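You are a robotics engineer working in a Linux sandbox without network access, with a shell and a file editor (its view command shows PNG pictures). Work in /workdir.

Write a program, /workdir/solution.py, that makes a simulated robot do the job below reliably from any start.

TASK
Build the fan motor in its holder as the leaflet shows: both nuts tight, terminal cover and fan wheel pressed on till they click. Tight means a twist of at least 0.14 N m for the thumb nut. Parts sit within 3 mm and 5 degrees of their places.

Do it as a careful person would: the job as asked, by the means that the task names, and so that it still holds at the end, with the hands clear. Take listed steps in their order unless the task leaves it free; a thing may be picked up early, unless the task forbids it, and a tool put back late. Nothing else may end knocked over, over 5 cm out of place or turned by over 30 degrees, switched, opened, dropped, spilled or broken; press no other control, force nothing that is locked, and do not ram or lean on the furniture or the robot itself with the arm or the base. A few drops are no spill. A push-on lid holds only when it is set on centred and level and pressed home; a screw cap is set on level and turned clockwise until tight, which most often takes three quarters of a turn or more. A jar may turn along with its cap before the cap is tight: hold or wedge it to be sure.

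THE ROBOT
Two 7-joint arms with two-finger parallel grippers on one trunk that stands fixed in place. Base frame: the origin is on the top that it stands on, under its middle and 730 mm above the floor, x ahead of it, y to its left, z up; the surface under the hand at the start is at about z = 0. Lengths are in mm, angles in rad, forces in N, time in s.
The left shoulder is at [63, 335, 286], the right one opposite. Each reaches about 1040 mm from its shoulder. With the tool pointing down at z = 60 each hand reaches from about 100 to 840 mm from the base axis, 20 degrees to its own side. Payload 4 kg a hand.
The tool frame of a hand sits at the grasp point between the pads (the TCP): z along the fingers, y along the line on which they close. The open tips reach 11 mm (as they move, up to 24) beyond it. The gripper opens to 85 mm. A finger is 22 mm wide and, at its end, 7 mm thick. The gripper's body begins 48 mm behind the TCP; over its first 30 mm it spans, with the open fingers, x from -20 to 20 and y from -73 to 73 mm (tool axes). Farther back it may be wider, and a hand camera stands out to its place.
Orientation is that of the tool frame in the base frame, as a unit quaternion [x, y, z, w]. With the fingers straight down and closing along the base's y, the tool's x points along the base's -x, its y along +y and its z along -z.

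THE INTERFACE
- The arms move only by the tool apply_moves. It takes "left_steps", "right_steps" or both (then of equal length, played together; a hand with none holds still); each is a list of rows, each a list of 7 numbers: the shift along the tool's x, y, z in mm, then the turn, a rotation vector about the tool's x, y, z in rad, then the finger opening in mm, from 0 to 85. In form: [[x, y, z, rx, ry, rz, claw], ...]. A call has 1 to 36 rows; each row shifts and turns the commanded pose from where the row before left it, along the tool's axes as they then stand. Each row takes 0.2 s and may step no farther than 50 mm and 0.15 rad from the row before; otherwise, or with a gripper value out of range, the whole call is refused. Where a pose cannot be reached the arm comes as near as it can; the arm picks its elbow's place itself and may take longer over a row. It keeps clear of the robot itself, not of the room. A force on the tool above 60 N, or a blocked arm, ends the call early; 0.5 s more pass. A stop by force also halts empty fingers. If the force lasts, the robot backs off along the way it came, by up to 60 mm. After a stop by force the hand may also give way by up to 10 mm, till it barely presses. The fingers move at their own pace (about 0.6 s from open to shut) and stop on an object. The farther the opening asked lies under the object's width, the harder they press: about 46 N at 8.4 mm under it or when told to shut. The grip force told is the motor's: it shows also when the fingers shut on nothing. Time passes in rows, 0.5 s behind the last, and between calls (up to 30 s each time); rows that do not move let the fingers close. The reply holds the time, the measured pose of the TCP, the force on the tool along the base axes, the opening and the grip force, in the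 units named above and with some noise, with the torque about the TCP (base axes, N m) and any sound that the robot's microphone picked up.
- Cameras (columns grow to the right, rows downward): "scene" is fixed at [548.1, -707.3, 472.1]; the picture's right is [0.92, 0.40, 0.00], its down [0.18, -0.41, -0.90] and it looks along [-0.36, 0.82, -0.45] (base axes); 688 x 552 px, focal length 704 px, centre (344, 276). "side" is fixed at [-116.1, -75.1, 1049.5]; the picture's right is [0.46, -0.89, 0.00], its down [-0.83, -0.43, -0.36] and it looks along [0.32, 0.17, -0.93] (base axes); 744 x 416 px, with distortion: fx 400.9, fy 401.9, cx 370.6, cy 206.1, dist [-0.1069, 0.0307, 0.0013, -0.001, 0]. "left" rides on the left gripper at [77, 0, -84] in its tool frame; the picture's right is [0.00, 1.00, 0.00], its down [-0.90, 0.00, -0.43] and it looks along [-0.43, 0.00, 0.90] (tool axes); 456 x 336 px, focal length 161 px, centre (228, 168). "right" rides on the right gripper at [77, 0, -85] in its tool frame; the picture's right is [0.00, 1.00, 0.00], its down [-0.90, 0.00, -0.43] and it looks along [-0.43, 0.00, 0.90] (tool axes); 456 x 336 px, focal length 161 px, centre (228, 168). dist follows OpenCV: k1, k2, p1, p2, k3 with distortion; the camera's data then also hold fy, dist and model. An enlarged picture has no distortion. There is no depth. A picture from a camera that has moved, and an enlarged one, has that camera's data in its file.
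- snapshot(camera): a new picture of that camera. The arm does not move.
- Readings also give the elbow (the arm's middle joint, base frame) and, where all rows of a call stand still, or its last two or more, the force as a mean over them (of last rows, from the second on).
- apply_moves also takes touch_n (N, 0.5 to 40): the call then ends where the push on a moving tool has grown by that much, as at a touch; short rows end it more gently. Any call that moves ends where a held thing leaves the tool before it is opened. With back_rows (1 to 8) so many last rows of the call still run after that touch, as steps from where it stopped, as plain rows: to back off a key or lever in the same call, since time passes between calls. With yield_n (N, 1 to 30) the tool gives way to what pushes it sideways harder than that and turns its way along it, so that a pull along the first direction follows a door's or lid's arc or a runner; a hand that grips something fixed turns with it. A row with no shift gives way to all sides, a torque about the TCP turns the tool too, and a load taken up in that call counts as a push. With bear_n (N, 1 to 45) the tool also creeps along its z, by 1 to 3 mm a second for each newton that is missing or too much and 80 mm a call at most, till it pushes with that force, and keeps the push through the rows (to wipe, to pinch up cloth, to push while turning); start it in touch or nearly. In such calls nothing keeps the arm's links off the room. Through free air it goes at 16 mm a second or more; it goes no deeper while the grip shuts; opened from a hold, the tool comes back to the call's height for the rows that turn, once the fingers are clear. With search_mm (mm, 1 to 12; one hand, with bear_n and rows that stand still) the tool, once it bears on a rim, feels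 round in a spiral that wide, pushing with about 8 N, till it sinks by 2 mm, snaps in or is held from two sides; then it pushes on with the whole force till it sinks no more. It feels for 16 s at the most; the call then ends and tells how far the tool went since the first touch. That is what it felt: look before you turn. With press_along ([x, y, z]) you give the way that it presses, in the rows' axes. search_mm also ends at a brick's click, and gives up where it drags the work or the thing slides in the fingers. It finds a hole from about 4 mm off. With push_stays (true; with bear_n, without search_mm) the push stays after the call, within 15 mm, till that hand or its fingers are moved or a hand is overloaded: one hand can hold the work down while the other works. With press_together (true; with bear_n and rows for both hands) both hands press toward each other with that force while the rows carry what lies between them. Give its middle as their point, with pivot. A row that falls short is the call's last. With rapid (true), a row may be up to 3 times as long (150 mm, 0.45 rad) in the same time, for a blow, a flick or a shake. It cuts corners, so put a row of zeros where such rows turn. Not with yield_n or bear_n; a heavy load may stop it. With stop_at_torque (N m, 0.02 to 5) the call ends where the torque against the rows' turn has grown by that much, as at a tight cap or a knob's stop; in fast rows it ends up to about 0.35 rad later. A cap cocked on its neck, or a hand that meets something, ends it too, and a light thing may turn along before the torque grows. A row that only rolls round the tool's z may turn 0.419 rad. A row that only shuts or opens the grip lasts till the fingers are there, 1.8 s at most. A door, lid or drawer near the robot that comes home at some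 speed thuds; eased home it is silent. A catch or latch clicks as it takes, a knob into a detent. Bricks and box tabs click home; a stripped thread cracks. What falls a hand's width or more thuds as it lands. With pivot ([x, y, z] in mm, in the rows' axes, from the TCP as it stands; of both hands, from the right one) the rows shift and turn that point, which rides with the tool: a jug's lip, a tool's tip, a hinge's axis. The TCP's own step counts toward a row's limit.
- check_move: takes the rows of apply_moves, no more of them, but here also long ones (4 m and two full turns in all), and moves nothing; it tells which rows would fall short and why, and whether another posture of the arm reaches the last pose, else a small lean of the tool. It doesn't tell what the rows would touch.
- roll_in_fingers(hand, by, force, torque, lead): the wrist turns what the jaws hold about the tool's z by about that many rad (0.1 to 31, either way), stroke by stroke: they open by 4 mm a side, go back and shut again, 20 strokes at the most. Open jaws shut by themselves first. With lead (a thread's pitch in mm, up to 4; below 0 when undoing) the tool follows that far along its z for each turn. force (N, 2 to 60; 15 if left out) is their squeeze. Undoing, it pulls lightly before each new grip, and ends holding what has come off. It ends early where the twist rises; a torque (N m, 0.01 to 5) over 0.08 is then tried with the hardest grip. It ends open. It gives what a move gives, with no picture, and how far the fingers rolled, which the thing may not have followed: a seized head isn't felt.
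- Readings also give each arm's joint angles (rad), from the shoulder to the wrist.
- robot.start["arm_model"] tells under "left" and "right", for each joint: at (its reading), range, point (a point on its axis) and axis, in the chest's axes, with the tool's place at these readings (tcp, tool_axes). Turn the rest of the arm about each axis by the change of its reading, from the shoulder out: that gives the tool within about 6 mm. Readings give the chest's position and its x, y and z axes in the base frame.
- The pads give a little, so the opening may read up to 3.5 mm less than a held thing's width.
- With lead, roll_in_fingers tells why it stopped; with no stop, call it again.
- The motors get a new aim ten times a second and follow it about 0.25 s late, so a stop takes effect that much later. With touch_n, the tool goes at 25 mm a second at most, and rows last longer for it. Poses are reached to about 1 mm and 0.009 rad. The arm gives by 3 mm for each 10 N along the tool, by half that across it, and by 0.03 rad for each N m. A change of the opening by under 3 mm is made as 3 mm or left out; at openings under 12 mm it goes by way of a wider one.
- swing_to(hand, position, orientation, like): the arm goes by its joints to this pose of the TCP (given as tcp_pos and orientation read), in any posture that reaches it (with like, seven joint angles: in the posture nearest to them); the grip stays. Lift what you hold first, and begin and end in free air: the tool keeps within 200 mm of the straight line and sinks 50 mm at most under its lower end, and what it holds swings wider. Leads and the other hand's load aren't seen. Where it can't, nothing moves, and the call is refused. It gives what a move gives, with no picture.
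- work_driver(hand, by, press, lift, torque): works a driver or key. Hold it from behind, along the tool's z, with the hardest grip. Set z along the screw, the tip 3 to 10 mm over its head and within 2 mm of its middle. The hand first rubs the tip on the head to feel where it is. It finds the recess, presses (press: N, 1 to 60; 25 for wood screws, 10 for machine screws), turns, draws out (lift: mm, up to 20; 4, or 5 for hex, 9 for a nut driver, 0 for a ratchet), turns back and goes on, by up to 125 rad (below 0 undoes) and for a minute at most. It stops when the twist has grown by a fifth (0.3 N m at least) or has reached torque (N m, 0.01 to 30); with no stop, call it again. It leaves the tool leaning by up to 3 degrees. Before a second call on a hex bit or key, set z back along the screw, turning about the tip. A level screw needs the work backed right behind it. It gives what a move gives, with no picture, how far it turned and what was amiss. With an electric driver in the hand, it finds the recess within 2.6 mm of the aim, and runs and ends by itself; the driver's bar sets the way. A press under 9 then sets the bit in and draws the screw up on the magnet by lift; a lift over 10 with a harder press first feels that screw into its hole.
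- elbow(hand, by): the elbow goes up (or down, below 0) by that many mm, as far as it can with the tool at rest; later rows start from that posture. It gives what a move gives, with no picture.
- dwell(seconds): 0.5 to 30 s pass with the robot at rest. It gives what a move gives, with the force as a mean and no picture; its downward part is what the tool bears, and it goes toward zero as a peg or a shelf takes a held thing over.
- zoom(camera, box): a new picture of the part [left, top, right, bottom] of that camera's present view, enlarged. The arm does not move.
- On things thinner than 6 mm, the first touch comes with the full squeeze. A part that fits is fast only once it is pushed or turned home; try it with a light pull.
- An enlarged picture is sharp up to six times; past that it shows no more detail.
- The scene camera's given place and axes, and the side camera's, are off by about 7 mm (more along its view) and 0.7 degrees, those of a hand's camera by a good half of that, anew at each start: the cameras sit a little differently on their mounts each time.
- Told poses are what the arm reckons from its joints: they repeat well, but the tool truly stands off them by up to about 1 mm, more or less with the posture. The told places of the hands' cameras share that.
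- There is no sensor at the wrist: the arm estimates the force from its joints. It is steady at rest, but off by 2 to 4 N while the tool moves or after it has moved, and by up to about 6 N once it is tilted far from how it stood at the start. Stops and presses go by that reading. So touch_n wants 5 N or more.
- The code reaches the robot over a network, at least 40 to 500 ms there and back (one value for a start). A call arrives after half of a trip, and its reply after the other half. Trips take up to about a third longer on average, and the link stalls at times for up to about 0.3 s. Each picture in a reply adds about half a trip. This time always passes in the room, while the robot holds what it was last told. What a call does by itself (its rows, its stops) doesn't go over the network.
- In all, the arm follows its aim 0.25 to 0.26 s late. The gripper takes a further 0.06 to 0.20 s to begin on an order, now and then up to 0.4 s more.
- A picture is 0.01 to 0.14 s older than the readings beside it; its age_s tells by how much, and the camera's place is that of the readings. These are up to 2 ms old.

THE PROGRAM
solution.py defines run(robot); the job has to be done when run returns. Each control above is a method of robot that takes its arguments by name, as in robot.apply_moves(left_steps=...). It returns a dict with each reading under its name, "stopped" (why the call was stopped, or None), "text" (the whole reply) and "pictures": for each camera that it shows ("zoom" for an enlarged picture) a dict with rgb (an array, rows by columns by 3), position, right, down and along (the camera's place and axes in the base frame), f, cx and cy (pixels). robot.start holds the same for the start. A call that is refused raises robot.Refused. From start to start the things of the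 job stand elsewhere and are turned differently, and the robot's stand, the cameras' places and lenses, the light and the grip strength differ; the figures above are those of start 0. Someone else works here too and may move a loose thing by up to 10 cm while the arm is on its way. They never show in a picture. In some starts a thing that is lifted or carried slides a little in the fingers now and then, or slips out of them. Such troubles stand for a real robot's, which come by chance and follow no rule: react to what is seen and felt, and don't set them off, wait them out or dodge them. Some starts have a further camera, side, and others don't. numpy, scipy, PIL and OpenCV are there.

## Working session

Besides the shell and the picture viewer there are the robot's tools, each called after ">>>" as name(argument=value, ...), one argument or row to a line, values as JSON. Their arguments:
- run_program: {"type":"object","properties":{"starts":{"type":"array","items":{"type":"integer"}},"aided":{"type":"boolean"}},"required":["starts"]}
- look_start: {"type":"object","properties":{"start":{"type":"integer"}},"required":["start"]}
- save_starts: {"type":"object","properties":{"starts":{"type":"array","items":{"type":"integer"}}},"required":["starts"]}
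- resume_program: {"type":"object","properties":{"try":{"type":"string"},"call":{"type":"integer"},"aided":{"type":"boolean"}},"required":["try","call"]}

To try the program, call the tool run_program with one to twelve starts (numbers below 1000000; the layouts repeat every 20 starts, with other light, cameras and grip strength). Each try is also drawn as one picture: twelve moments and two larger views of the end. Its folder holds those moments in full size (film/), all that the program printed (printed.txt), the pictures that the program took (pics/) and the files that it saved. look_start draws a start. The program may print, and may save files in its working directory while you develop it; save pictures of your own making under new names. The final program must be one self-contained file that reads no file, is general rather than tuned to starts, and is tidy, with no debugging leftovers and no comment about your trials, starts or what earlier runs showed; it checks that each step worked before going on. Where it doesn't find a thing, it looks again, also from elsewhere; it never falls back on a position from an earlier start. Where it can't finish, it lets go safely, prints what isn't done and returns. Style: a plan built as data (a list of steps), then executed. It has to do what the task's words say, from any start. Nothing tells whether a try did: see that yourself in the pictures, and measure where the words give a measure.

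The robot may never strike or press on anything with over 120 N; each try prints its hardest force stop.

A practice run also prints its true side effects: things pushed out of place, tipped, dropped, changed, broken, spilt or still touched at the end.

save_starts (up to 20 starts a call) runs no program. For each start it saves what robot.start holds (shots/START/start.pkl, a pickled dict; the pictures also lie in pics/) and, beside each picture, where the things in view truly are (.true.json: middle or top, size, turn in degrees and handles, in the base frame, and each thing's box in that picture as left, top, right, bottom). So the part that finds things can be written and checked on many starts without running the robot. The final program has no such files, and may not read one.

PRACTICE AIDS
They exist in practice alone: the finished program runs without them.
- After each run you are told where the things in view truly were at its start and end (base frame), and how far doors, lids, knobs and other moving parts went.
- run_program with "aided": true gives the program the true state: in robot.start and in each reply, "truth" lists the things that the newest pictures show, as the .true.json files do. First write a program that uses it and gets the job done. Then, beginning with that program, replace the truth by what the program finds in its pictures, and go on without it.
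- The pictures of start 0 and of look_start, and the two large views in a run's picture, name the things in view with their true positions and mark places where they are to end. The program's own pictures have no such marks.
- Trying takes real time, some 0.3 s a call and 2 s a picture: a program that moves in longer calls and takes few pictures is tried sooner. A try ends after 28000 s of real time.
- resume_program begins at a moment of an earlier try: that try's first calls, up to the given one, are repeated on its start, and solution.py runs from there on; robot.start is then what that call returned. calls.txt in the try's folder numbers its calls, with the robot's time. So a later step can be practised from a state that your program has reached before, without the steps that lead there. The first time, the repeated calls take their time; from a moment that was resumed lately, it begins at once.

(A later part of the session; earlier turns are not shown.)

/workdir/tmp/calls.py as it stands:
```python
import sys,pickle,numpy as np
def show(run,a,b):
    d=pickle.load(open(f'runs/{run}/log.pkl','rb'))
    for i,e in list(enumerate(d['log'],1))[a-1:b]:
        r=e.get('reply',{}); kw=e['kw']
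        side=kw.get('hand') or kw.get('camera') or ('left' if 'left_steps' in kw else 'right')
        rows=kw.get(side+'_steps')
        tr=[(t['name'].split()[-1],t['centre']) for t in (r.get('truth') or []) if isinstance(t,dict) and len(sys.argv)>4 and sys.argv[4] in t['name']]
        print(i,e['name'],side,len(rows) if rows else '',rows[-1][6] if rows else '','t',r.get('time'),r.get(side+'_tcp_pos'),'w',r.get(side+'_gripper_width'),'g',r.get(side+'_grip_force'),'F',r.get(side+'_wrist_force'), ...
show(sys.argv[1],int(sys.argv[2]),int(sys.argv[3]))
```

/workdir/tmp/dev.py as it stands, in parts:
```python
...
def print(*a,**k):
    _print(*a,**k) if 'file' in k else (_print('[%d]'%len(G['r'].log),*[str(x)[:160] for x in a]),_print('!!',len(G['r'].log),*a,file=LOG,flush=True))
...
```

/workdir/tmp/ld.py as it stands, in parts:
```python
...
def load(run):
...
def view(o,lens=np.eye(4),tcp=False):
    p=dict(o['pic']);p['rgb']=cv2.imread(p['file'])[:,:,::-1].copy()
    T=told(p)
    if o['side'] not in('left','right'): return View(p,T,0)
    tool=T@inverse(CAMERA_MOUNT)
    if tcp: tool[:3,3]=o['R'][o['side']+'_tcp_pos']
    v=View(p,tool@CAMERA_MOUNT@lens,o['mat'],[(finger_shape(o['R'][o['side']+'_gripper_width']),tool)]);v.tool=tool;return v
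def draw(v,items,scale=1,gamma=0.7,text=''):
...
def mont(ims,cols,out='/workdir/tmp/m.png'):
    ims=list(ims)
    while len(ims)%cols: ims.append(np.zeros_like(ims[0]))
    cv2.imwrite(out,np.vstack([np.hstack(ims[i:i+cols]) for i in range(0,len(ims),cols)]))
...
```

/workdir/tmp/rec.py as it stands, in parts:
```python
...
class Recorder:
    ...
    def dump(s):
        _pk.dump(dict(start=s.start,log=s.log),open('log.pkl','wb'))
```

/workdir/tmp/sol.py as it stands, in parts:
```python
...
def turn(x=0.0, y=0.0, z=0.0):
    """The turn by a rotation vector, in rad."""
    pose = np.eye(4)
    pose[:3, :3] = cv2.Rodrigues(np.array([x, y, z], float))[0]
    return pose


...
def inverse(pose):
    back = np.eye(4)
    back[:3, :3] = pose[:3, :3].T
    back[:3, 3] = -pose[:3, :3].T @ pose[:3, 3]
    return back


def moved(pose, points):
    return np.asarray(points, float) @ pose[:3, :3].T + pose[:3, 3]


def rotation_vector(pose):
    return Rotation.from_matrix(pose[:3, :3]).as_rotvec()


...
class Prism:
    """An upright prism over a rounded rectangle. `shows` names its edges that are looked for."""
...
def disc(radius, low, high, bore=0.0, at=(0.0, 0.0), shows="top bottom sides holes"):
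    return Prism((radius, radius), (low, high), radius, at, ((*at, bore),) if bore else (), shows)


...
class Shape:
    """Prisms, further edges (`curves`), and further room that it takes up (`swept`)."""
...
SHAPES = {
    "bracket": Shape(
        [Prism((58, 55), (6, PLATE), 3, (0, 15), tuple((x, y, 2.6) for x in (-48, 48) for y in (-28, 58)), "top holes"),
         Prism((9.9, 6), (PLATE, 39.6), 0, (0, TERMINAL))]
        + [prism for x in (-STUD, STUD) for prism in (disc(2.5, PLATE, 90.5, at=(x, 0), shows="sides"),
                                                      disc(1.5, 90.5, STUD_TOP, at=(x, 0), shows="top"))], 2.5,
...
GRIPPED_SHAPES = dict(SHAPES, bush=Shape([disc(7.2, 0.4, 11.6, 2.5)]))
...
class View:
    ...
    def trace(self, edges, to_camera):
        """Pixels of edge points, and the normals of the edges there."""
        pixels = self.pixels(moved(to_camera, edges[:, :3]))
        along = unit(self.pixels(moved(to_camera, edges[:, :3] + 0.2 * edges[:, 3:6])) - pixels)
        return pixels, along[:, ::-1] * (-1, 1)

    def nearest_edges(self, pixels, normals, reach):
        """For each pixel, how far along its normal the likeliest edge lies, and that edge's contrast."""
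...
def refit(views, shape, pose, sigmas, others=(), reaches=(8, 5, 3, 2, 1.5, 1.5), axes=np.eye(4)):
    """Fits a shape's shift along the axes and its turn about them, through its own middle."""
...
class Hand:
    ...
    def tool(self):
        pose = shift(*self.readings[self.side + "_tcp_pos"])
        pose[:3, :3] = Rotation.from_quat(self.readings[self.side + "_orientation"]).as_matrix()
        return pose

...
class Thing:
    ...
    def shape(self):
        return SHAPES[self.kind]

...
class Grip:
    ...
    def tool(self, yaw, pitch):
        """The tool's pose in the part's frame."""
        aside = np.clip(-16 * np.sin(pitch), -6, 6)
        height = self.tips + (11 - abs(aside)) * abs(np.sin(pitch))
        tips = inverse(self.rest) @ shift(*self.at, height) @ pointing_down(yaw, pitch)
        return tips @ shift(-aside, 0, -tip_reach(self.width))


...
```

View /workdir/tmp/m.png

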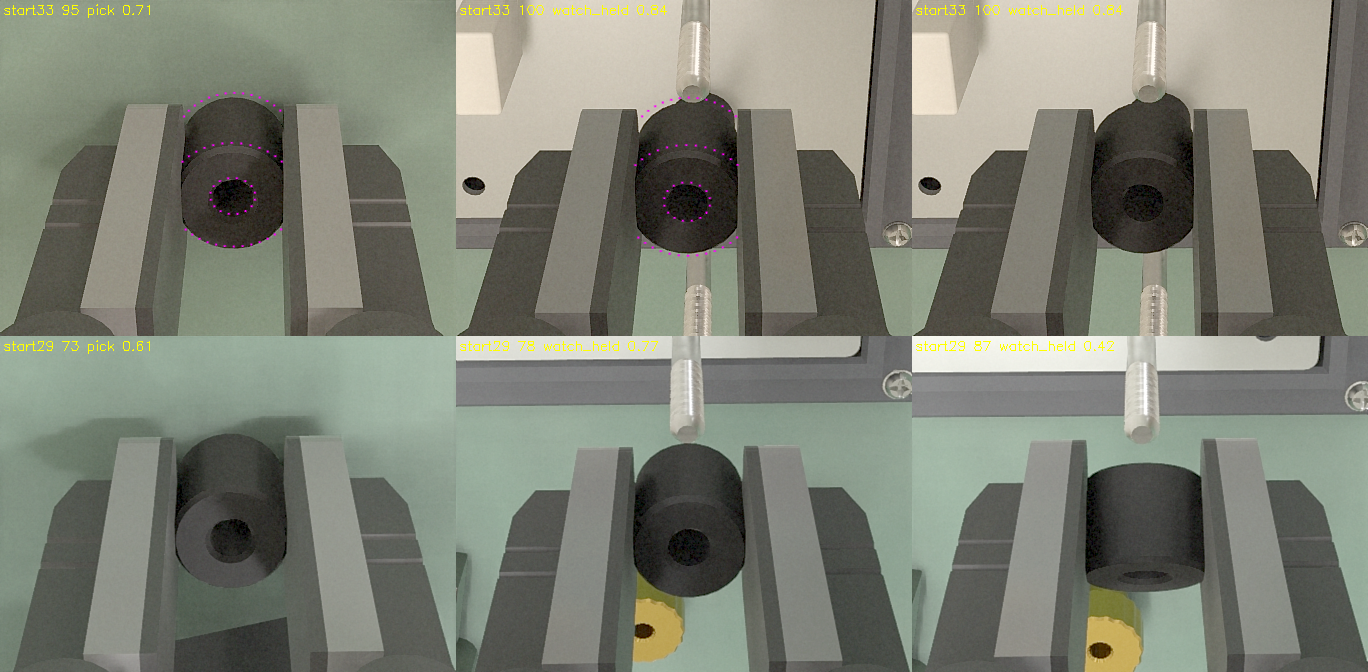

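```bash
cd /workdir; cat > tmp/t5.py <<'EOF'
import sys; sys.path.insert(0,'/workdir/tmp')
from ld import *
models={'7.2':Shape([disc(7.2,0.4,11.6,2.5)]),'7.6':Shape([disc(7.6,0.4,11.6,2.6)]),'8':SHAPES['bush'],
 'ov':Shape([Prism((8,7.2),(0.4,11.6),7.2,holes=((0,0,2.7),))]),'ov2':Shape([Prism((8.4,7.2),(0.4,11.6),7.2,holes=((0,0,2.7),))])}
ims=[]
for run in sorted(glob.glob('/workdir/runs/022_start*')):
    d,out=load(run); S=pickle.load(open(run+'/states.pkl','rb'))
    fs=[f for f in S['fits'] if f['kind']=='bush' and f['who']=='pick']
    for f in fs:
        o=[o for o in out if o['call']==f['call']][0]
        w=o['R'][o['side']+'_gripper_width']
        if w>18 or f['pose'][2,2]<.99: continue
        v=view(o); v.camera=f['camera']; v.blinds=[(v.blinds[0][0],f['tool'])]
        P=f['pose'].copy(); yaw=np.arctan2(f['tool'][1,0],f['tool'][0,0]); P[:3,:3]=turn(z=yaw)[:3,:3]
        s=[]
        for n,m in models.items():
            g=refit([v],m,P,(1,1,0,0,0,0)); s.append('%s %.2f(%.1f)'%(n,g.support,(inverse(f['tool'])@g.pose)[0,3]))
        print(run[-7:],f['call'],w,o['R'][o['side']+'_grip_force'],' | '.join(s))
        if len(ims)<6: ims.append(cv2.resize(draw(v,[(models['8'],refit([v],models['8'],P,(1,1,0,0,0,0)).pose)],2,0.5)[120:560,220:700],(456,418)))
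mont(ims,3)
EOF
python tmp/t5.py
```

```text
start22 74 13.7 18.3 7.2 0.60(0.2) | 7.6 0.60(0.5) | 8 0.50(0.7) | ov 0.51(0.7) | ov2 0.33(0.1)
start22 97 13.7 18.7 7.2 0.56(0.4) | 7.6 0.64(0.6) | 8 0.40(0.2) | ov 0.49(0.2) | ov2 0.50(-0.1)
start25 73 14.0 14.3 7.2 0.55(0.4) | 7.6 0.58(0.7) | 8 0.40(0.7) | ov 0.40(0.7) | ov2 0.24(0.4)
start25 147 14.0 17.7 7.2 0.48(4.8) | 7.6 0.47(4.6) | 8 0.32(4.8) | ov 0.46(4.9) | ov2 0.38(5.2)
start26 73 14.0 20.0 7.2 0.61(-0.2) | 7.6 0.60(0.0) | 8 0.39(0.1) | ov 0.59(0.1) | ov2 0.41(-0.3)
start26 97 14.0 18.0 7.2 0.62(0.2) | 7.6 0.62(0.4) | 8 0.43(0.5) | ov 0.49(0.6) | ov2 0.40(-0.2)
start27 74 14.0 18.5 7.2 0.63(-0.3) | 7.6 0.60(0.1) | 8 0.50(-0.1) | ov 0.54(-0.2) | ov2 0.46(-0.6)
start27 549 13.6 16.9 7.2 0.63(0.1) | 7.6 0.70(0.2) | 8 0.47(0.0) | ov 0.58(0.4) | ov2 0.51(-0.2)
start28 73 14.3 15.1 7.2 0.52(0.3) | 7.6 0.70(0.6) | 8 0.46(0.2) | ov 0.61(0.7) | ov2 0.45(-0.1)
start28 95 13.7 12.0 7.2 0.59(4.6) | 7.6 0.70(4.9) | 8 0.48(4.4) | ov 0.47(4.4) | ov2 0.48(4.1)
start29 73 14.4 14.6 7.2 0.62(0.0) | 7.6 0.61(-0.3) | 8 0.46(-0.2) | ov 0.56(-0.3) | ov2 0.52(0.1)
start29 583 14.0 12.3 7.2 0.57(0.1) | 7.6 0.57(0.2) | 8 0.42(0.3) | ov 0.59(0.4) | ov2 0.29(-0.1)
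start30 73 14.0 18.1 7.2 0.60(0.5) | 7.6 0.60(0.2) | 8 0.42(0.3) | ov 0.47(0.3) | ov2 0.37(0.3)
start30 95 13.2 13.6 7.2 0.61(0.4) | 7.6 0.67(0.6) | 8 0.50(0.7) | ov 0.51(0.7) | ov2 0.48(0.2)
start31 73 14.4 13.8 7.2 0.65(0.3) | 7.6 0.66(-0.1) | 8 0.51(-0.1) | ov 0.76(-0.2) | ov2 0.55(0.3)
start31 95 14.0 13.1 7.2 0.55(0.3) | 7.6 0.72(-0.1) | 8 0.58(-0.2) | ov 0.86(-0.2) | ov2 0.54(0.3)
start32 74 13.2 16.0 7.2 0.63(0.3) | 7.6 0.74(0.5) | 8 0.48(0.1) | ov 0.60(0.2) | ov2 0.55(-0.2)
start32 96 14.0 16.3 7.2 0.62(-0.6) | 7.6 0.75(-0.3) | 8 0.47(-0.3) | ov 0.60(-0.2) | ov2 0.50(-0.2)
start33 73 13.7 22.4 7.2 0.63(0.1) | 7.6 0.79(0.2) | 8 0.55(0.4) | ov 0.66(0.4) | ov2 0.50(0.0)
start33 95 13.1 21.9 7.2 0.70(0.2) | 7.6 0.66(-0.2) | 8 0.58(-0.1) | ov 0.73(-0.2) | ov2 0.54(0.3)
start34 73 14.1 12.5 7.2 0.64(-0.1) | 7.6 0.72(0.2) | 8 0.54(0.4) | ov 0.53(0.3) | ov2 0.39(0.1)
start34 96 14.3 15.3 7.2 0.56(0.1) | 7.6 0.62(0.5) | 8 0.45(0.2) | ov 0.58(0.2) | ov2 0.53(-0.3)
start35 73 14.5 13.2 7.2 0.57(0.8) | 7.6 0.48(1.2) | 8 0.32(1.1) | ov 0.58(1.2) | ov2 0.46(0.9)
start35 95 13.9 14.8 7.2 0.47(0.8) | 7.6 0.53(1.0) | 8 0.35(0.9) | ov 0.54(1.1) | ov2 0.27(0.5)
```

View /workdir/tmp/m.png

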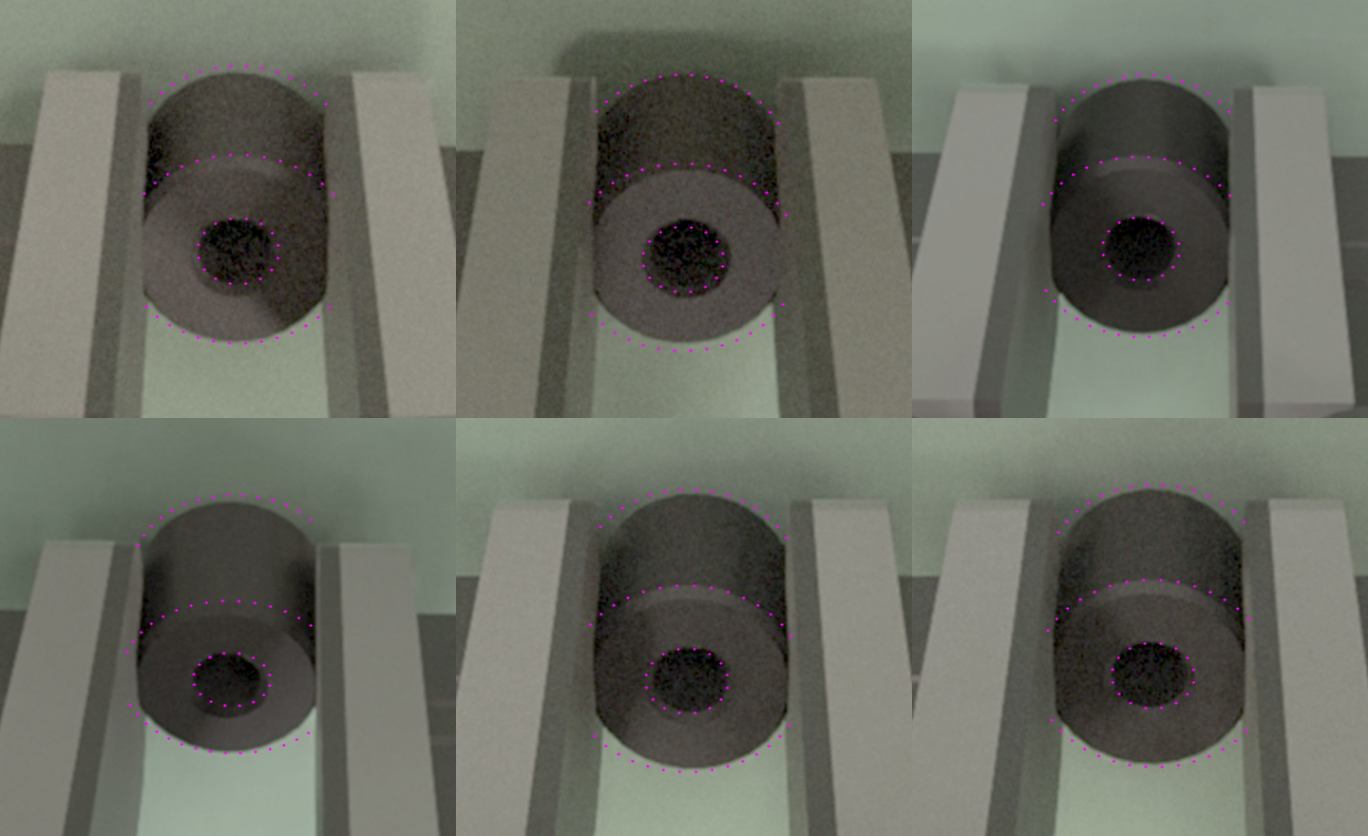

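```bash
cd /workdir; cat > tmp/t6.py <<'EOF'
import sys; sys.path.insert(0,'/workdir/tmp')
from ld import *
def tc(d,call,kind,near):
    tr=d['log'][call-1]['reply'].get('truth') or []
    c=[np.array(t['centre']) for t in tr if isinstance(t,dict) and kind in t['name']]
    return min(c,key=lambda x:np.linalg.norm(x-near)) if c else None
n=0
for run in sorted(glob.glob('/workdir/runs/0[12]*_start*')):
    try: d=pickle.load(open(run+'/log.pkl','rb')); S=pickle.load(open(run+'/states.pkl','rb'))
    except Exception: continue
    F=S['fits']; last=None; i=0
    while i<len(F):
        f=F[i]
        if f['who']=='pick': last=f
        if f['who']=='watch_held' and last and i+1<len(F) and F[i+1]['who']=='watch_held' and F[i+1]['call']==f['call']:
            g=F[i+1]; i+=1; k=f['kind']; mid=SHAPES[k].middle
            try:
                a=tc(d,last['call'],k,moved(last['pose'],mid)); b=tc(d,f['call'],k,moved(f['pose'],mid))
            except Exception: a=None
            if a is None or b is None: i+=1; continue
            true=moved(inverse(f['tool']),b)-moved(inverse(last['tool']),a)
            base=moved(inverse(last['tool'])@last['pose'],mid)
            e1=moved(inverse(f['tool'])@f['pose'],mid)-base; e2=moved(inverse(f['tool'])@g['pose'],mid)-base
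            took=g['support']>f['support']+0.12; n+=1
            ang=np.degrees(rotation_vector(inverse(f['tool'])@g['pose']@inverse(inverse(last['tool'])@last['pose'])))
            if np.abs(true).max()>1.6 and k!='fan' or np.abs(true).max()>5 or took or f['support']<0.5:
                print(run[-11:],f['call'],k,'true',true.round(1),'stay %.2f'%f['support'],e1.round(1),'slid %.2f'%g['support'],e2.round(1),ang.round(0),'TOOK'*int(took))
        i+=1
print(n)
EOF
python tmp/t6.py
```

```text
020_start22 80 bush true [-0.1  0.4 -3.2] stay 0.36 [-0.3 -0.1 -0. ] slid 0.63 [ 0.1  0.1 -3. ] [ 0. -0.  0.] TOOK
020_start24 102 bush true [-0.5 -0.4  0.1] stay 0.49 [0.3 0.  0. ] slid 0.61 [ 1.2 -0.  -1.1] [-0.  2.  0.] 
020_start24 125 bridge true [ 0.1  1.  -0. ] stay 0.67 [-0.1 -0.   0.1] slid 0.80 [-1.1 -0.   1.4] [-0. -1.  0.] TOOK
020_start24 282 nut true [0.9 0.3 0.1] stay 0.61 [ 0.  -0.1  0. ] slid 0.75 [-0.4 -0.1  1.3] [ 0. -2.  0.] TOOK
020_start24 347 nut true [ 0.2 -0.5  0.2] stay 0.57 [0. 0. 0.] slid 0.70 [-1.8  0.   2.9] [-0.  2.  0.] TOOK
020_start24 409 cover true [-0.1 -0.4 -0.2] stay 0.71 [-0.1  0.   0. ] slid 0.88 [ 0.5  0.  -0.6] [-0. -7. -0.] TOOK
020_start25 125 bridge true [ 1.9 -1.  -1. ] stay 0.77 [-0.1  0.   0.1] slid 0.82 [-0.5 -0.1  0.7] [ 0. -0. -0.] 
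020_start25 149 stator true [ 0.2 -0.  -0.3] stay 0.71 [-0.   0.1  0.2] slid 0.88 [-1.   0.1  1.3] [-0. -1.  0.] TOOK
020_start25 172 rotor true [ 0.8 -0.4  1.1] stay 0.61 [-0.1 -0.   0. ] slid 0.76 [-2.2 -0.1  3. ] [ 0.  0. -0.] TOOK
020_start25 217 spacer true [0.2 0.5 0.6] stay 0.70 [ 0. -0.  0.] slid 0.84 [-1.2 -0.   1.4] [-0. -1. -0.] TOOK
022_start22 333 nut true [ 0.7  0.3 -0.4] stay 0.47 [-0.1 -0.2  0. ] slid 0.75 [-1.7 -0.   2.8] [-0.  2.  0.] TOOK
022_start22 400 nut true [-1.  -1.   0.2] stay 0.56 [-0.2  0.   0. ] slid 0.69 [-2.   0.1  3. ] [ 0.  0. -0.] TOOK
022_start22 460 cover true [-0.5  0.1  0.3] stay 0.51 [-0.2 -0.  -0. ] slid 0.74 [-0.5 -0.1  1.1] [-0. -8.  0.] TOOK
022_start22 493 fan true [0.2 0.  4. ] stay 0.32 [1.8 0.2 0.1] slid 0.80 [-0.2 -0.1  5.3] [ 0. -0. -0.] TOOK
022_start25 404 nut true [ 0.5 -3.4 -0. ] stay 0.63 [ 0.1  0.1 -0. ] slid 0.72 [-1.   0.1  2.1] [-0.  1.  0.] 
022_start25 620 fan true [ 2.3 -1.1  0.7] stay 0.32 [ 0.3 -0.3  0. ] slid 0.50 [-0.9 -0.2  2.4] [-0. 11.  0.] TOOK
022_start26 78 bush true [ 0.7 -0.  -0.3] stay 0.54 [0.  0.1 0. ] slid 0.78 [ 1.9  0.1 -2.1] [ 0. -2.  0.] TOOK
022_start28 101 bush true [-0.3  0.  -2.3] stay 0.62 [-0.5 -0.1 -0. ] slid 0.67 [ 1.3  0.  -3.3] [ 0. -0. -0.] 
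022_start28 309 rotor true [-0.2  0.2  0.1] stay 0.69 [-0.  -0.   0.1] slid 0.85 [-2.8 -0.2  4.7] [ 0. -3.  0.] TOOK
022_start28 673 nut true [-0.4 -0.3  0.1] stay 0.57 [-0.3  0.4  0. ] slid 0.76 [-2.3  0.2  2.4] [-0.  1.  0.] TOOK
022_start28 817 cover true [-0.1 -0.3 -0.2] stay 0.57 [0. 0. 0.] slid 0.75 [-0.3  0.1  0.6] [-0.  1.  0.] TOOK
022_start29 78 bush true [ 0.6 -0.3  0.3] stay 0.59 [-0.2  0.  -0. ] slid 0.77 [ 2.   0.  -3.1] [-0. -3. -0.] TOOK
022_start29 87 bush true [ 0.7 -0.9 -3.5] stay 0.37 [ 1.9  0.  -3.1] slid 0.42 [ 0.8  0.1 -5.5] [ -0. -15.  -0.] 
022_start29 96 bush true [ 0.  -0.6 -3.6] stay 0.42 [ 2.   0.1 -3.1] slid 0.50 [-0.1  0.  -6.5] [ 0.  6. -0.] 
022_start30 334 nut true [ 0.2 -0.2  0.3] stay 0.49 [0.1 0.  0.1] slid 0.72 [-0.9 -0.2  1.7] [-0. -2. -0.] TOOK
022_start30 477 cover true [-0.4  0.7 -0.1] stay 0.67 [-0.2 -0.   0.1] slid 0.90 [-1.1 -0.1  1.9] [ 0. -7.  0.] TOOK
022_start31 437 cover true [ 0.2 -0.4 -0.5] stay 0.68 [-0.1  0.1 -0. ] slid 0.89 [0.1 0.  0.1] [ 0.  4. -0.] TOOK
022_start32 399 nut true [-0.4  0.3 -0.5] stay 0.52 [0.1 0.  0. ] slid 0.69 [-3.6  0.   4.6] [-0.  2.  0.] TOOK
022_start32 632 nut true [-0.  -0.6  0.6] stay 0.62 [ 0.   0.1 -0. ] slid 0.74 [-0.5  0.   1.3] [-0. -1. -0.] TOOK
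022_start32 695 cover true [ 0.5  0.5 -0.1] stay 0.72 [ 0.1 -0.   0. ] slid 0.93 [-0.2 -0.1  0.5] [0. 3. 0.] TOOK
022_start33 100 bush true [ 0.  -0.4 -0.2] stay 0.67 [ 0. -0. -0.] slid 0.84 [ 1.9  0.1 -3. ] [-0. -3. -0.] TOOK
022_start34 78 bush true [ 0.5 -0.2 -0.4] stay 0.54 [ 0.  0. -0.] slid 0.68 [ 1.3 -0.  -1.3] [-0.  2.  0.] TOOK
022_start34 238 collar true [1.  1.8 0.3] stay 0.80 [-0.  -0.1  0.1] slid 0.90 [-1.9  0.   2.7] [-0. -0.  0.] 
022_start34 405 cover true [-0.8  0.5 -0.3] stay 0.72 [-0.   0.1  0. ] slid 0.87 [-0.2  0.1  0.5] [ 0.  2. -0.] TOOK
022_start35 123 bridge true [-0.2 -0.4 -0. ] stay 0.52 [0.7 0.1 0.2] slid 0.75 [-1.6 -0.1  3.2] [-0. -1. -0.] TOOK
022_start35 406 nut true [-0.1 -0.7 -0.1] stay 0.53 [ 0.1 -0.1  0. ] slid 0.71 [-0.9 -0.1  1.9] [ 0.  1. -0.] TOOK
022_start35 596 cover true [ 0.1  0.7 -0.6] stay 0.62 [-0. -0.  0.] slid 0.83 [-0.6  0.   1. ] [-0.  2. -0.] TOOK
137
```

```bash
cd /workdir; cat > tmp/t7.py <<'EOF'
import sys; sys.path.insert(0,'/workdir/tmp')
from ld import *
import re
for run in sorted(glob.glob('/workdir/runs/0*_start*')):
    if len(sys.argv)>1 and not any(a in run for a in sys.argv[1:]): continue
    try: d=pickle.load(open(run+'/log.pkl','rb')); T=open(run+'/trace.txt').read()
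    except Exception: continue
    for m in re.finditer(r'!! (\d+) slide on (\w+): (.*(left the tool|slipped out).*)',T):
        c,k=int(m[1]),m[2]; L=d['log']; e=L[c-1]; side=e['kw'].get('hand') or ('left' if 'left_steps' in e['kw'] else 'right')
        before=[t['centre'] for x in L[max(0,c-9):c-3] for t in (x.get('reply',{}).get('truth') or []) if isinstance(t,dict) and k in t['name']]
        after={tuple(t['centre']) for x in L[c+10:c+45] for t in (x.get('reply',{}).get('truth') or []) if isinstance(t,dict) and k in t['name']}
        br=[t['centre'] for x in L for t in (x.get('reply',{}).get('truth') or []) if isinstance(t,dict) and 'bracket' in t['name']][:1]
        print(run[-11:],c,k,e['name'],np.round(e['reply'].get(side+'_tcp_pos')),'bracket',br and br[0][:2],'after',sorted(after)[:4])
EOF
python tmp/t7.py | cut -c1-220
```

```text
017_start20 275 spacer swing_to [170. -16. 117.] bracket [354.0, 110.0] after [(147.0, -9.0, 22.0), (147.0, -8.0, 10.0), (339.0, 138.0, 63.0)]
017_start22 168 rotor swing_to [334. 117. 156.] bracket [354.0, 60.0] after [(396.0, 195.0, 15.0)]
017_start24 170 rotor swing_to [413. 265. 152.] bracket [354.0, 110.0] after [(413.0, 233.0, 15.0)]
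017_start25 244 bush swing_to [296. -53. 116.] bracket [254.0, 60.0] after [(156.0, -75.0, 7.0), (239.0, 89.0, 20.0)]
020_start22 109 bush apply_moves [340.  32.  50.] bracket [354.0, 60.0] after [(340.0, 31.0, 20.0), (340.0, 87.0, 20.0)]
022_start22 233 collar apply_moves [ 208. -166.  110.] bracket [354.0, 60.0] after [(205.0, -168.0, 4.0)]
022_start25 333 nut swing_to [400. -44. 132.] bracket [254.0, 60.0] after [(14.0, -212.0, 10.0), (402.0, -48.0, 10.0)]
022_start25 560 fan swing_to [ 300. -126.  155.] bracket [254.0, 60.0] after [(254.0, 60.0, 49.0), (299.0, -135.0, 24.0)]
022_start26 100 bush swing_to [340. -18. 132.] bracket [354.0, 10.0] after [(340.0, 37.0, 20.0), (361.0, -29.0, 21.0)]
022_start27 77 bush swing_to [386. -13. 148.] bracket [354.0, 10.0] after [(293.0, 224.0, 6.0), (388.0, -16.0, 20.0)]
022_start28 144 bridge apply_moves [300. 260.  40.] bracket [354.0, 110.0] after [(296.0, 259.0, 7.0)]
022_start28 352 spacer swing_to [333.  18. 133.] bracket [354.0, 110.0] after [(274.0, -23.0, 10.0), (338.0, 139.0, 63.0)]
022_start28 409 spacer swing_to [319.  42. 131.] bracket [354.0, 110.0] after [(338.0, 139.0, 63.0), (387.0, -94.0, 6.0)]
022_start28 732 cover swing_to [303.  38. 132.] bracket [354.0, 110.0] after [(307.0, -42.0, 6.0)]
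022_start32 203 stator swing_to [230. 219. 143.] bracket [354.0, 10.0] after [(243.0, 215.0, 15.0)]
022_start35 255 strap apply_moves [159.  77. 111.] bracket [304.0, 60.0] after [(156.0, 76.0, 6.0)]
022_start35 335 nut swing_to [ 348. -155.  122.] bracket [304.0, 60.0] after [(326.0, -229.0, 10.0), (391.0, -166.0, 10.0)]
```

```bash
cd /workdir; for k in 22 25 28 30 31 32 34 35; do echo == $k; cat runs/022_start$k/printed.txt | cut -c1-130 | head -12; tail -1 runs/022_start$k/trace.txt; done
```

```text
== 22
[233] slide on collar: stopped in row 3 (left hand): the held thing left the tool; the commanded pose is now the measured one
END t 1105.3 cpu 41.42 MB 223
== 25
[94] slide on bush: the fingers missed the bush
[333] slide on nut: stopped (right hand): the held thing left the tool; the commanded pose is now the measured one
[560] slide on fan: stopped (right hand): the held thing left the tool; the commanded pose is now the measured one
END t 1414.8 cpu 71.04 MB 223
== 28
[144] slide on bridge: stopped in row 3 (left hand): the held thing left the tool; the commanded pose is now the measured one
[197] slide on bridge: the fingers missed the bridge
[352] slide on spacer: stopped (right hand): the held thing left the tool; the commanded pose is now the measured one
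[409] slide on spacer: stopped (left hand): the held thing left the tool; the commanded pose is now the measured one
[638] screw tight nut: the nut is not tight yet
[732] slide on cover: stopped (right hand): the held thing left the tool; the commanded pose is now the measured one
END t 2276.0 cpu 152.26 MB 223
== 30
[229] slide on collar: the fingers missed the collar
[443] screw tight nut: the nut is not tight yet
END t 1296.0 cpu 41.72 MB 224
== 31
END t 1043.6 cpu 42.34 MB 224
== 32
[142] slide on stator: the fingers missed the stator
[203] slide on stator: stopped (left hand): the held thing left the tool; the commanded pose is now the measured one
[407] slide on nut: the nut does not show at its seat
END t 1739.2 cpu 145.82 MB 224
== 34
END t 1030.3 cpu 35.3 MB 224
== 35
[255] slide on strap: stopped in row 3 (right hand): the held thing left the tool; the commanded pose is now the measured one
[335] slide on nut: stopped (right hand): the held thing left the tool; the commanded pose is now the measured one
[503]   REFUSED swing_to it found no way there; nothing moved
END t 1544.4 cpu 97.08 MB 224
```

```bash
cd /workdir; python tmp/calls.py 022_start25 90 94 bush | cut -c1-200; python tmp/calls.py 022_start28 193 197 bridge | cut -c1-200;python tmp/calls.py 022_start30 225 229 collar | cut -c1-200;python tmp/calls.py 022_start32 138 142 stator | cut -c1-200; grep -B16 -A14 "not tight yet" runs/022_start30/trace.txt | cut -c1-220
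```

```text
90 apply_moves left 2 27.0 t 181.7 [154.4, -92.0, 113.1] w 27.6 g 0.1 F [1.1, 1.5, 0.0]   [('bush', [240.0, 89.0, 20.0]), ('bush', [154.0, -94.0, 6.0])] 
91 zoom left   t None None w None g None F None   [('bush', [240.0, 89.0, 20.0]), ('bush', [154.0, -94.0, 6.0])] 
92 apply_moves left 3 27.0 t 182.9 [154.1, -94.4, 41.4] w 27.6 g 0.0 F [0.8, 1.6, -0.3]   [('bush', [240.0, 89.0, 20.0]), ('bush', [138.0, -54.0, 6.0])] 
93 apply_moves left 5 27.0 t 184.4 [154.4, -94.7, 28.0] w 27.6 g 0.1 F [0.7, 1.6, -1.1]   [('bush', [240.0, 89.0, 20.0]), ('bush', [124.0, -20.0, 6.0])] 
94 apply_moves left 3 11.0 t 185.8 [154.4, -94.7, 28.0] w 10.4 g 0.0 F [0.7, 1.6, -1.1]   [('bush', [240.0, 89.0, 20.0]), ('bush', [124.0, -20.0, 6.0])] 
193 apply_moves right 2 33.0 t 496.4 [296.8, 259.1, 111.1] w 32.8 g 0.0 F [1.0, -1.0, 1.5]   [('bridge', [296.0, 259.0, 7.0])] 
194 zoom right   t None None w None g None F None   [('bridge', [296.0, 259.0, 7.0])] 
195 apply_moves right 3 33.0 t 498.3 [297.2, 259.0, 43.4] w 32.8 g 0.1 F [0.8, 0.2, -0.2]   [('bridge', [383.0, 251.0, 7.0])] 
196 apply_moves right 6 33.0 t 500.4 [296.7, 259.0, 25.9] w 32.8 g 0.0 F [0.4, 0.4, 1.1]   [('bridge', [393.0, 250.0, 7.0])] 
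197 apply_moves right 3 16.0 t 502.0 [296.6, 259.0, 26.0] w 15.7 g 0.0 F [0.6, 0.3, 1.3]   [('bridge', [393.0, 250.0, 7.0])] 
225 apply_moves right 2 26.0 t 505.4 [495.8, -141.7, 111.4] w 26.0 g 0.0 F [-0.8, 1.3, 0.5]   [('collar', [494.0, -142.0, 4.0])] 
226 zoom right   t None None w None g None F None   [('collar', [494.0, -142.0, 4.0])] 
227 apply_moves right 3 26.0 t 507.4 [495.4, -142.5, 37.6] w 26.0 g 0.0 F [0.6, 0.9, 0.0]   [('collar', [505.0, -117.0, 4.0])] 
228 apply_moves right 4 26.0 t 509.1 [495.2, -142.5, 26.2] w 26.0 g 0.1 F [0.7, 1.6, 0.0]   [('collar', [519.0, -81.0, 4.0])] 
229 apply_moves right 3 9.0 t 510.8 [495.2, -142.4, 26.3] w 8.0 g 0.1 F [0.6, 1.6, 0.1]   [('collar', [519.0, -81.0, 4.0])] 
138 apply_moves left 2 83.0 t 311.9 [122.1, -30.5, 105.4] w 85.2 g 0.1 F [-2.0, 1.7, 0.0]   [('stator', [128.0, -39.0, 15.0])] 
139 zoom left   t None None w None g None F None   [('stator', [128.0, -39.0, 15.0])] 
140 apply_moves left 2 83.0 t 313.2 [122.3, -31.8, 53.4] w 85.2 g 0.1 F [-1.7, 1.2, 1.6]   [('stator', [89.0, -77.0, 15.0])] 
141 apply_moves left 10 83.0 t 315.8 [122.1, -31.6, 20.7] w 85.2 g 0.5 F [-1.4, 0.4, 2.5]   [('stator', [89.0, -77.0, 15.0])] 
142 apply_moves left 3 63.0 t 317.5 [119.3, -34.0, 23.8] w 64.0 g 3.9 F [-7.6, -2.2, 5.6]   [('stator', [92.0, -75.0, 15.0])] 
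     likeness 0.68
     height -0.96
STEP 14 screw tight nut call 408 t 995.4
   fit watch_motor pic 412 [ 0.03 -0.01  0.19] [ 0.    0.   -0.08] [] sup 0.91 1003
   fit height_on_motor nut pic 413 [ 0.05 -0.18 -0.38] [-0.  0.  0.] sup 0.69 120
     likeness 0.64
   fit height_on_motor nut pic 413 [ 0.05 -0.18 -0.38] [-0.  0.  0.] sup 0.69 120
     likeness 0.64
     height 3.62
   > 439 carry_out {} at [ 27.6  -0.5 116.5] F [-0.1  1.6  0.7] w 32.3   fingers rolled: 0.803 strokes: 1
   fit watch_motor pic 442 [-0.55  0.06  0.06] [ 0.    0.   -0.33] [] sup 0.91 1055
   fit height_on_motor nut pic 443 [ 0.02  0.05 -0.52] [-0.1  0.1  0. ] sup 0.77 113
     likeness 0.73
   fit height_on_motor nut pic 443 [ 0.02  0.05 -0.52] [-0.1  0.1  0. ] sup 0.77 113
     likeness 0.73
     height -0.52
!! 443 screw tight nut: the nut is not tight yet
   fit watch_motor pic 448 [ 0.17 -0.28 -0.01] [0.   0.   0.02] [] sup 0.9 972
   fit height_on_motor nut pic 449 [-0.16 -0.14 -0.53] [ 0.  -0.1  0. ] sup 0.84 114
     likeness 0.79
   fit height_on_motor nut pic 449 [-0.16 -0.14 -0.53] [ 0.  -0.1  0. ] sup 0.84 114
     likeness 0.79
     height -0.53
   > 459 carry_out {} at [ 28.6   0.2 116.9] F [ 0.1  1.3 -1. ] w 32.3 the twist at the wrist rose to the torque asked for  fingers rolled: 0.035 strokes: 2 stopped: the twist at the wrist rose to the torque asked for
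   fit watch_motor pic 462 [ 0.68  0.2  -0.29] [ 0.    0.   -0.31] [] sup 0.88 1006
   fit height_on_motor nut pic 463 [-0.05 -0.06 -0.45] [ 0.2 -0.   0. ] sup 0.8 113
     likeness 0.75
   fit height_on_motor nut pic 463 [-0.05 -0.06 -0.45] [ 0.2 -0.   0. ] sup 0.8 113
     likeness 0.75
     height -0.45
STEP 15 slide on cover call 463 t 1171.8
```

```bash
cd /workdir; grep -B14 -A12 "not tight yet" runs/022_start28/trace.txt | cut -c1-240; echo; grep -B14 -A14 "nut does not show" runs/022_start32/trace.txt | cut -c1-200
```

```text
STEP 12 screw tight nut call 603 t 1549.9
   fit watch_motor pic 607 [0.78 0.14 0.54] [ 0.    0.   -0.02] [] sup 0.89 940
   fit height_on_motor nut pic 608 [0.07 0.02 0.63] [0.2 0.  0. ] sup 0.63 119
     likeness 0.59
   fit height_on_motor nut pic 608 [0.07 0.02 0.63] [0.2 0.  0. ] sup 0.63 119
     likeness 0.59
     height 3.63
   > 634 carry_out {} at [-28.3   0.1 116.9] F [-0.7  1.  -1.5] w 32.8   fingers rolled: 0.803 strokes: 1
   fit watch_motor pic 637 [-0.31 -0.45 -0.52] [ 0.    0.   -0.24] [] sup 0.83 984
   fit height_on_motor nut pic 638 [ 0.23 -0.14  0.02] [ 0.1 -0.1  0. ] sup 0.61 118
     likeness 0.59
   fit height_on_motor nut pic 638 [ 0.23 -0.14  0.02] [ 0.1 -0.1  0. ] sup 0.61 118
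     likeness 0.59
     height 0.02
!! 638 screw tight nut: the nut is not tight yet
   fit watch_motor pic 643 [ 0.06  0.41 -0.36] [0.   0.   0.03] [] sup 0.83 913
   fit height_on_motor nut pic 644 [ 0.32  0.05 -0.15] [0.1 0.1 0. ] sup 0.7 119
     likeness 0.67
   fit height_on_motor nut pic 644 [ 0.32  0.05 -0.15] [0.1 0.1 0. ] sup 0.7 119
     likeness 0.67
     height -0.15
   > 654 carry_out {} at [-27.9   0.7 117.1] F [-0.3  1.3 -2.8] w 32.5 the twist at the wrist rose to the torque asked for  fingers rolled: 0.017 strokes: 2 stopped: the twist at the wrist rose to the torque asked for
   fit watch_motor pic 657 [0.44 0.81 0.35] [0.  0.  0.6] [] sup 0.84 1008
   fit height_on_motor nut pic 658 [ 0.05 -0.   -0.82] [ 0.1 -0.   0. ] sup 0.6 114
     likeness 0.59
   fit height_on_motor nut pic 658 [ 0.05 -0.   -0.82] [ 0.1 -0.   0. ] sup 0.6 114
     likeness 0.59

  pick nut left [368. 184.   0.] lean 0 0 w 21.5 (0.0, 0.0) cost 0.13 call 386 
   fit pick nut pic 390 [ 0.5  -0.23  0.  ] [0. 0. 0.] sup 0.73 114
   fit pick nut pic 394 [ 0.   -0.35  0.  ] [0. 0. 0.] sup 0.51 124
    holds 21.6 35.2
   fit watch_held nut pic 399 [0.1  0.   0.01] [-0.  0.  0.] sup 0.52 125
   fit watch_held nut pic 399 [ 0.07  0.04 -0.35] [-0.  -0.4  0. ] sup 0.69 121
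   fit watch_motor pic 400 [-0.11  0.11  0.88] [ 0.    0.   -0.03] [] sup 0.83 952
   > 402 lower {'touch_n': 12} at [-27.8  -0.6  86.2] F [-1.6 -0.4  1.9] w 21.6  the force on the tool changed by as much as was asked; the   
   fit watch_motor pic 406 [ 0.12  0.08 -0.16] [ 0.    0.   -0.09] [] sup 0.88 834
   fit height_on_motor nut pic 407 [0.09 0.07 0.32] [ 0.2 -0.   0. ] sup 0.32 125
     likeness 0.29
   fit height_on_motor nut pic 407 [0.09 0.07 0.32] [ 0.2 -0.   0. ] sup 0.32 125
     likeness 0.29
     height None
!! 407 slide on nut: the nut does not show at its seat
   fit watch_motor pic 411 [ 0.17 -0.2   0.28] [0.   0.   0.18] [] sup 0.9 863
   fit height_on_motor nut pic 412 [-0.06  0.11  1.12] [-0.1 -0.   0. ] sup 0.39 114
     likeness 0.37
   fit height_on_motor nut pic 412 [-0.06  0.11  1.12] [-0.1 -0.   0. ] sup 0.39 114
     likeness 0.37
     height None
  stock 4 nut(373,-159) cover(226,-24) fan(187,-186) nut(321,108)  
  inspect nut calls 445 456 -> [ 373.4 -160.3    9.8] tilt 0 {(0, np.float64(0.0)): 0.81, (90, np.float64(1.0)): 0.36, (66, np.float64(0.9)): 0.35, (180, np.float64(0.0)): 0.35}
   > 458 follow {} at [-98.3 -42.2 125.4] F [-0.3 -1.  -0.7] w 59.6  thud 
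  inspect nut calls 456 466 -> [323.7 148.6   8.8] tilt 179 {(0, np.float64(0.0)): 0.38, (90, np.float64(1.0)): 0.4, (66, np.float64(0.9)): 0.43, (180, np.float64(0.0)): 0.83}
  pick nut right [ 373. -160.    0.] lean 0 0 w 21.5 (0.0, 0.0) cost 0.18 call 466 
   fit pick nut pic 471 [ 0.39 -0.2   0.  ] [0. 0. 0.] sup 0.78 113
   fit pick nut pic 475 [0.08 0.16 0.  ] [0. 0. 0.] sup 0.62 122
    holds 21.6 34.9
```

```bash
cd /workdir; cat > tmp/t8.py <<'EOF'
import sys; sys.path.insert(0,'/workdir/tmp')
from ld import *
@dataclass
class Outline:
    points: np.ndarray
    middle: np.ndarray
    def edges(self, eye): return self.points
def outline_of(view, shape, pose, others):
    edges, to_camera = view.edges(shape, pose, others), inverse(view.camera) @ pose
    pixels, normals = view.trace(edges, to_camera)
    offsets, contrasts = view.nearest_edges(pixels, normals, 3)
    points = moved(to_camera, edges[:, :3])
    points[:, :2] += normals * offsets[:, None] * points[:, 2:] / view.focal
    rows = np.hstack([moved(inverse(to_camera), points), edges[:, 3:], 0 * points])
    return Outline(rows[contrasts > 0.07], shape.middle)
def tc(d,call,kind,near):
    tr=d['log'][call-1]['reply'].get('truth') or []
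    c=[np.array(t['centre']) for t in tr if isinstance(t,dict) and kind in t['name']]
    return min(c,key=lambda x:np.linalg.norm(x-near)) if c else None
def mk(out,f):
    o=[o for o in out if o['call']==f['call']][0]
    v=view(o); v.camera=f['camera']; v.tool=f['tool']; v.blinds=[(v.blinds[0][0],f['tool'])]; v.w=o['R'][o['side']+'_gripper_width']; return v
pairs=[]
for run in sorted(glob.glob('/workdir/runs/02*_start*')):
    try: d,out=load(run); S=pickle.load(open(run+'/states.pkl','rb'))
    except Exception: continue
    F=S['fits']; last=None; seen=set()
    for f in F:
        if f['who']=='pick': last=f
        if f['who']=='watch_held' and last and f['call'] not in seen:
            seen.add(f['call']); k=f['kind']; mid=SHAPES[k].middle
            a=tc(d,last['call'],k,moved(last['pose'],mid)); b=tc(d,f['call'],k,moved(f['pose'],mid))
            true=moved(inverse(f['tool']),b)-moved(inverse(last['tool']),a) if a is not None and b is not None else np.zeros(3)*np.nan
            pairs.append(dict(run=run[-11:],call=f['call'],ref=last['call'],kind=k,true=true,v0=mk(out,last),v1=mk(out,f),pose=last['pose'],others=[(SHAPES[k],p) for k,p in last['others']]))
for p in pairs:
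    for v in (p['v0'],p['v1']): v._slopes={}
pickle.dump(pairs,open('/workdir/tmp/pairs.pkl','wb'))
import collections
res=collections.defaultdict(list)
for p in pairs:
    k=p['kind']; v0,v1=p['v0'],p['v1']
    o=outline_of(v0,GRIPPED_SHAPES[k],p['pose'],p['others'])
    pose=v1.tool@inverse(v0.tool)@p['pose']
    f=refit([v1],o,pose,(1,0.5,0.3,0.003,0.01,0.01),axes=v1.tool)
    g=refit([v1],o,pose,(2,0.5,2,0.003,0.05,0.02),axes=v1.tool)
    res[k].append((f.support,g.support,*g.values[[0,2]],np.degrees(g.values[4]),f.values[0],len(o.points)))
    if f.support<0.7 or abs(g.values[0])>0.7 or abs(f.values[0])>0.4: print(p['run'],p['call'],k,p['true'].round(1),'stay %.2f'%f.support,f.values[:3],'free %.2f'%g.support,g.values[:3],np.degrees(g.values[3:]).round(1),len(o.points))
for k,r in res.items():
    r=np.array(r); print(k,len(r),'median',np.median(r,0),'sd',r.std(0))
EOF
python tmp/t8.py
```

```text
020_start22 80 bush [-0.1  0.4 -3.2] stay 0.52 [-0.02 -0.27  0.02] free 0.34 [ 0.17 -0.   -0.51] [-0.  -0.8 -0. ] 58
020_start25 172 rotor [ 0.8 -0.4  1.1] stay 0.91 [ 0.59 -0.04  0.14] free 0.92 [ 0.01 -0.05  1.03] [-0.   0.1  0. ] 138
022_start22 80 bush [-0.4 -0.3 -1.2] stay 0.84 [-0.72  0.   -0.09] free 0.86 [-0.41  0.03 -0.53] [-0.  -0.8 -0. ] 59
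022_start22 333 nut [ 0.7  0.3 -0.4] stay 0.69 [-0.06 -0.01  0.05] free 0.76 [-0.61 -0.06  0.98] [-0.   0.1 -0. ] 115
022_start22 400 nut [-1.  -1.   0.2] stay 0.67 [-0.19  0.06  0.05] free 0.70 [-1.06 -0.04  1.46] [-0.  -0.1 -0. ] 122
022_start22 493 fan [0.2 0.  4. ] stay 0.29 [1.5  0.05 0.08] free 0.87 [ 0.09 -0.12  4.69] [ 0.1  0.3 -0.3] 199
022_start25 620 fan [ 2.3 -1.1  0.7] stay 0.32 [ 0.28 -0.32  0.  ] free 0.88 [-0.27 -0.04  0.2 ] [ 0.  -0.  -4.3] 216
022_start28 101 bush [-0.3  0.  -2.3] stay 0.50 [-0.79  0.12 -0.03] free 0.74 [-0.16  0.03 -1.65] [-0.  -2.9  0. ] 50
022_start29 87 bush [ 0.7 -0.9 -3.5] stay 0.31 [ 0.19  0.28 -0.  ] free 0.25 [ 0.01  0.19 -0.31] [ 0.   0.7 -0. ] 53
022_start29 96 bush [ 0.  -0.6 -3.6] stay 0.34 [-0.09  0.38 -0.02] free 0.28 [ 0.52  0.21 -0.43] [ 0. -0.  0.] 53
bush 30 median [ 0.9   0.9  -0.15  0.18 -0.21 -0.03 58.  ] sd [0.18 0.19 0.22 0.46 0.56 0.19 4.35]
bridge 10 median [  0.91   0.91  -0.18   0.24  -0.18  -0.06 305.5 ] sd [ 0.05  0.04  0.18  0.26  0.21  0.03 11.84]
stator 10 median [  0.95   0.95  -0.02   0.06  -0.14  -0.   264.5 ] sd [ 0.04  0.04  0.05  0.07  0.07  0.05 10.86]
rotor 10 median [  0.91   0.92  -0.09   0.16  -0.04  -0.02 140.5 ] sd [0.03 0.03 0.14 0.31 0.15 0.2  9.61]
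spacer 20 median [  0.96   0.95  -0.2    0.22  -0.19  -0.06 129.5 ] sd [0.04 0.03 0.14 0.2  0.12 0.03 5.9 ]
collar 10 median [  0.92   0.93  -0.2    0.28  -0.1   -0.01 132.  ] sd [0.06 0.05 0.15 0.2  0.26 0.05 4.99]
strap 10 median [  0.97   0.97  -0.03   0.07   0.04  -0.   228.5 ] sd [0.01 0.01 0.07 0.08 0.18 0.03 7.24]
nut 20 median [  0.93   0.93  -0.01   0.01  -0.02  -0.   115.  ] sd [0.08 0.07 0.27 0.4  0.16 0.06 7.35]
cover 9 median [ 0.92  0.92  0.04 -0.03  0.88 -0.01 61.  ] sd [0.08 0.06 0.26 0.37 1.08 0.05 6.88]
fan 9 median [  0.9    0.9   -0.01   0.06   0.     0.   204.  ] sd [0.25 0.03 0.1  1.46 0.11 0.47 5.65]
```

```bash
cd /workdir; cat > tmp/t9.py <<'EOF'
import sys; sys.path.insert(0,'/workdir/tmp')
from ld import *
PAL=np.array([(90,160,90),(200,200,200),(30,30,30),(255,80,0),(0,200,220),(0,120,255),(0,0,220),(255,255,255),(128,0,128)],np.uint8)
ims=[]
for run,call in [x.split(':') for x in sys.argv[1:]]:
    d,out=load('/workdir/runs/'+run); c=[o for o in out if o['call']>=int(call)][0]; v=view(c)
    ims.append((draw(v,[],1,0.7,run[-7:]+' %d'%c['call']),PAL[v.colours]))
mont([a for a,b in ims]+[b for a,b in ims],len(ims))
EOF
grep -n "watch_motor" runs/022_start26/trace.txt | head -5;  grep -n "watch_motor" runs/022_start27/trace.txt | head -3; grep -A9 "STEP 7" runs/022_start31/trace.txt | grep watch_motor
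```

```text
13:   fit watch_motor pic 79 [ 0.35  0.17 -0.15] [ 0.    0.   -0.01] [] sup 0.85 440
17:   fit watch_motor pic 88 [0.47 0.58 0.3 ] [0.   0.   0.09] [] sup 0.83 381
36:   fit watch_motor pic 217 [-0.27 -0.4   0.18] [ 0.    0.   -0.08] [] sup 0.89 445
80:   fit watch_motor pic 330 [ 0.93  0.38 -0.02] [0.   0.   0.07] [] sup 0.82 460
123:   fit watch_motor pic 436 [-0.98 -0.09  0.26] [ 0.    0.   -0.14] [] sup 0.87 442
18:   fit watch_motor pic 171 [0.17 0.18 0.55] [ 0.    0.   -0.05] [] sup 0.84 382
63:   fit watch_motor pic 293 [-0.12 -0.16 -0.05] [0.   0.   0.05] [] sup 0.83 381
108:   fit watch_motor pic 427 [ 0.2  -0.09  0.17] [ 0.    0.   -0.11] [] sup 0.83 381
   fit watch_motor pic 195 [-1.83 -0.46 -0.57] [0.   0.   0.08] [] sup 0.75 851
```

```bash
cd /workdir; python tmp/t9.py 022_start26:217 022_start27:171 022_start31:195
```

```text
(no output)
```

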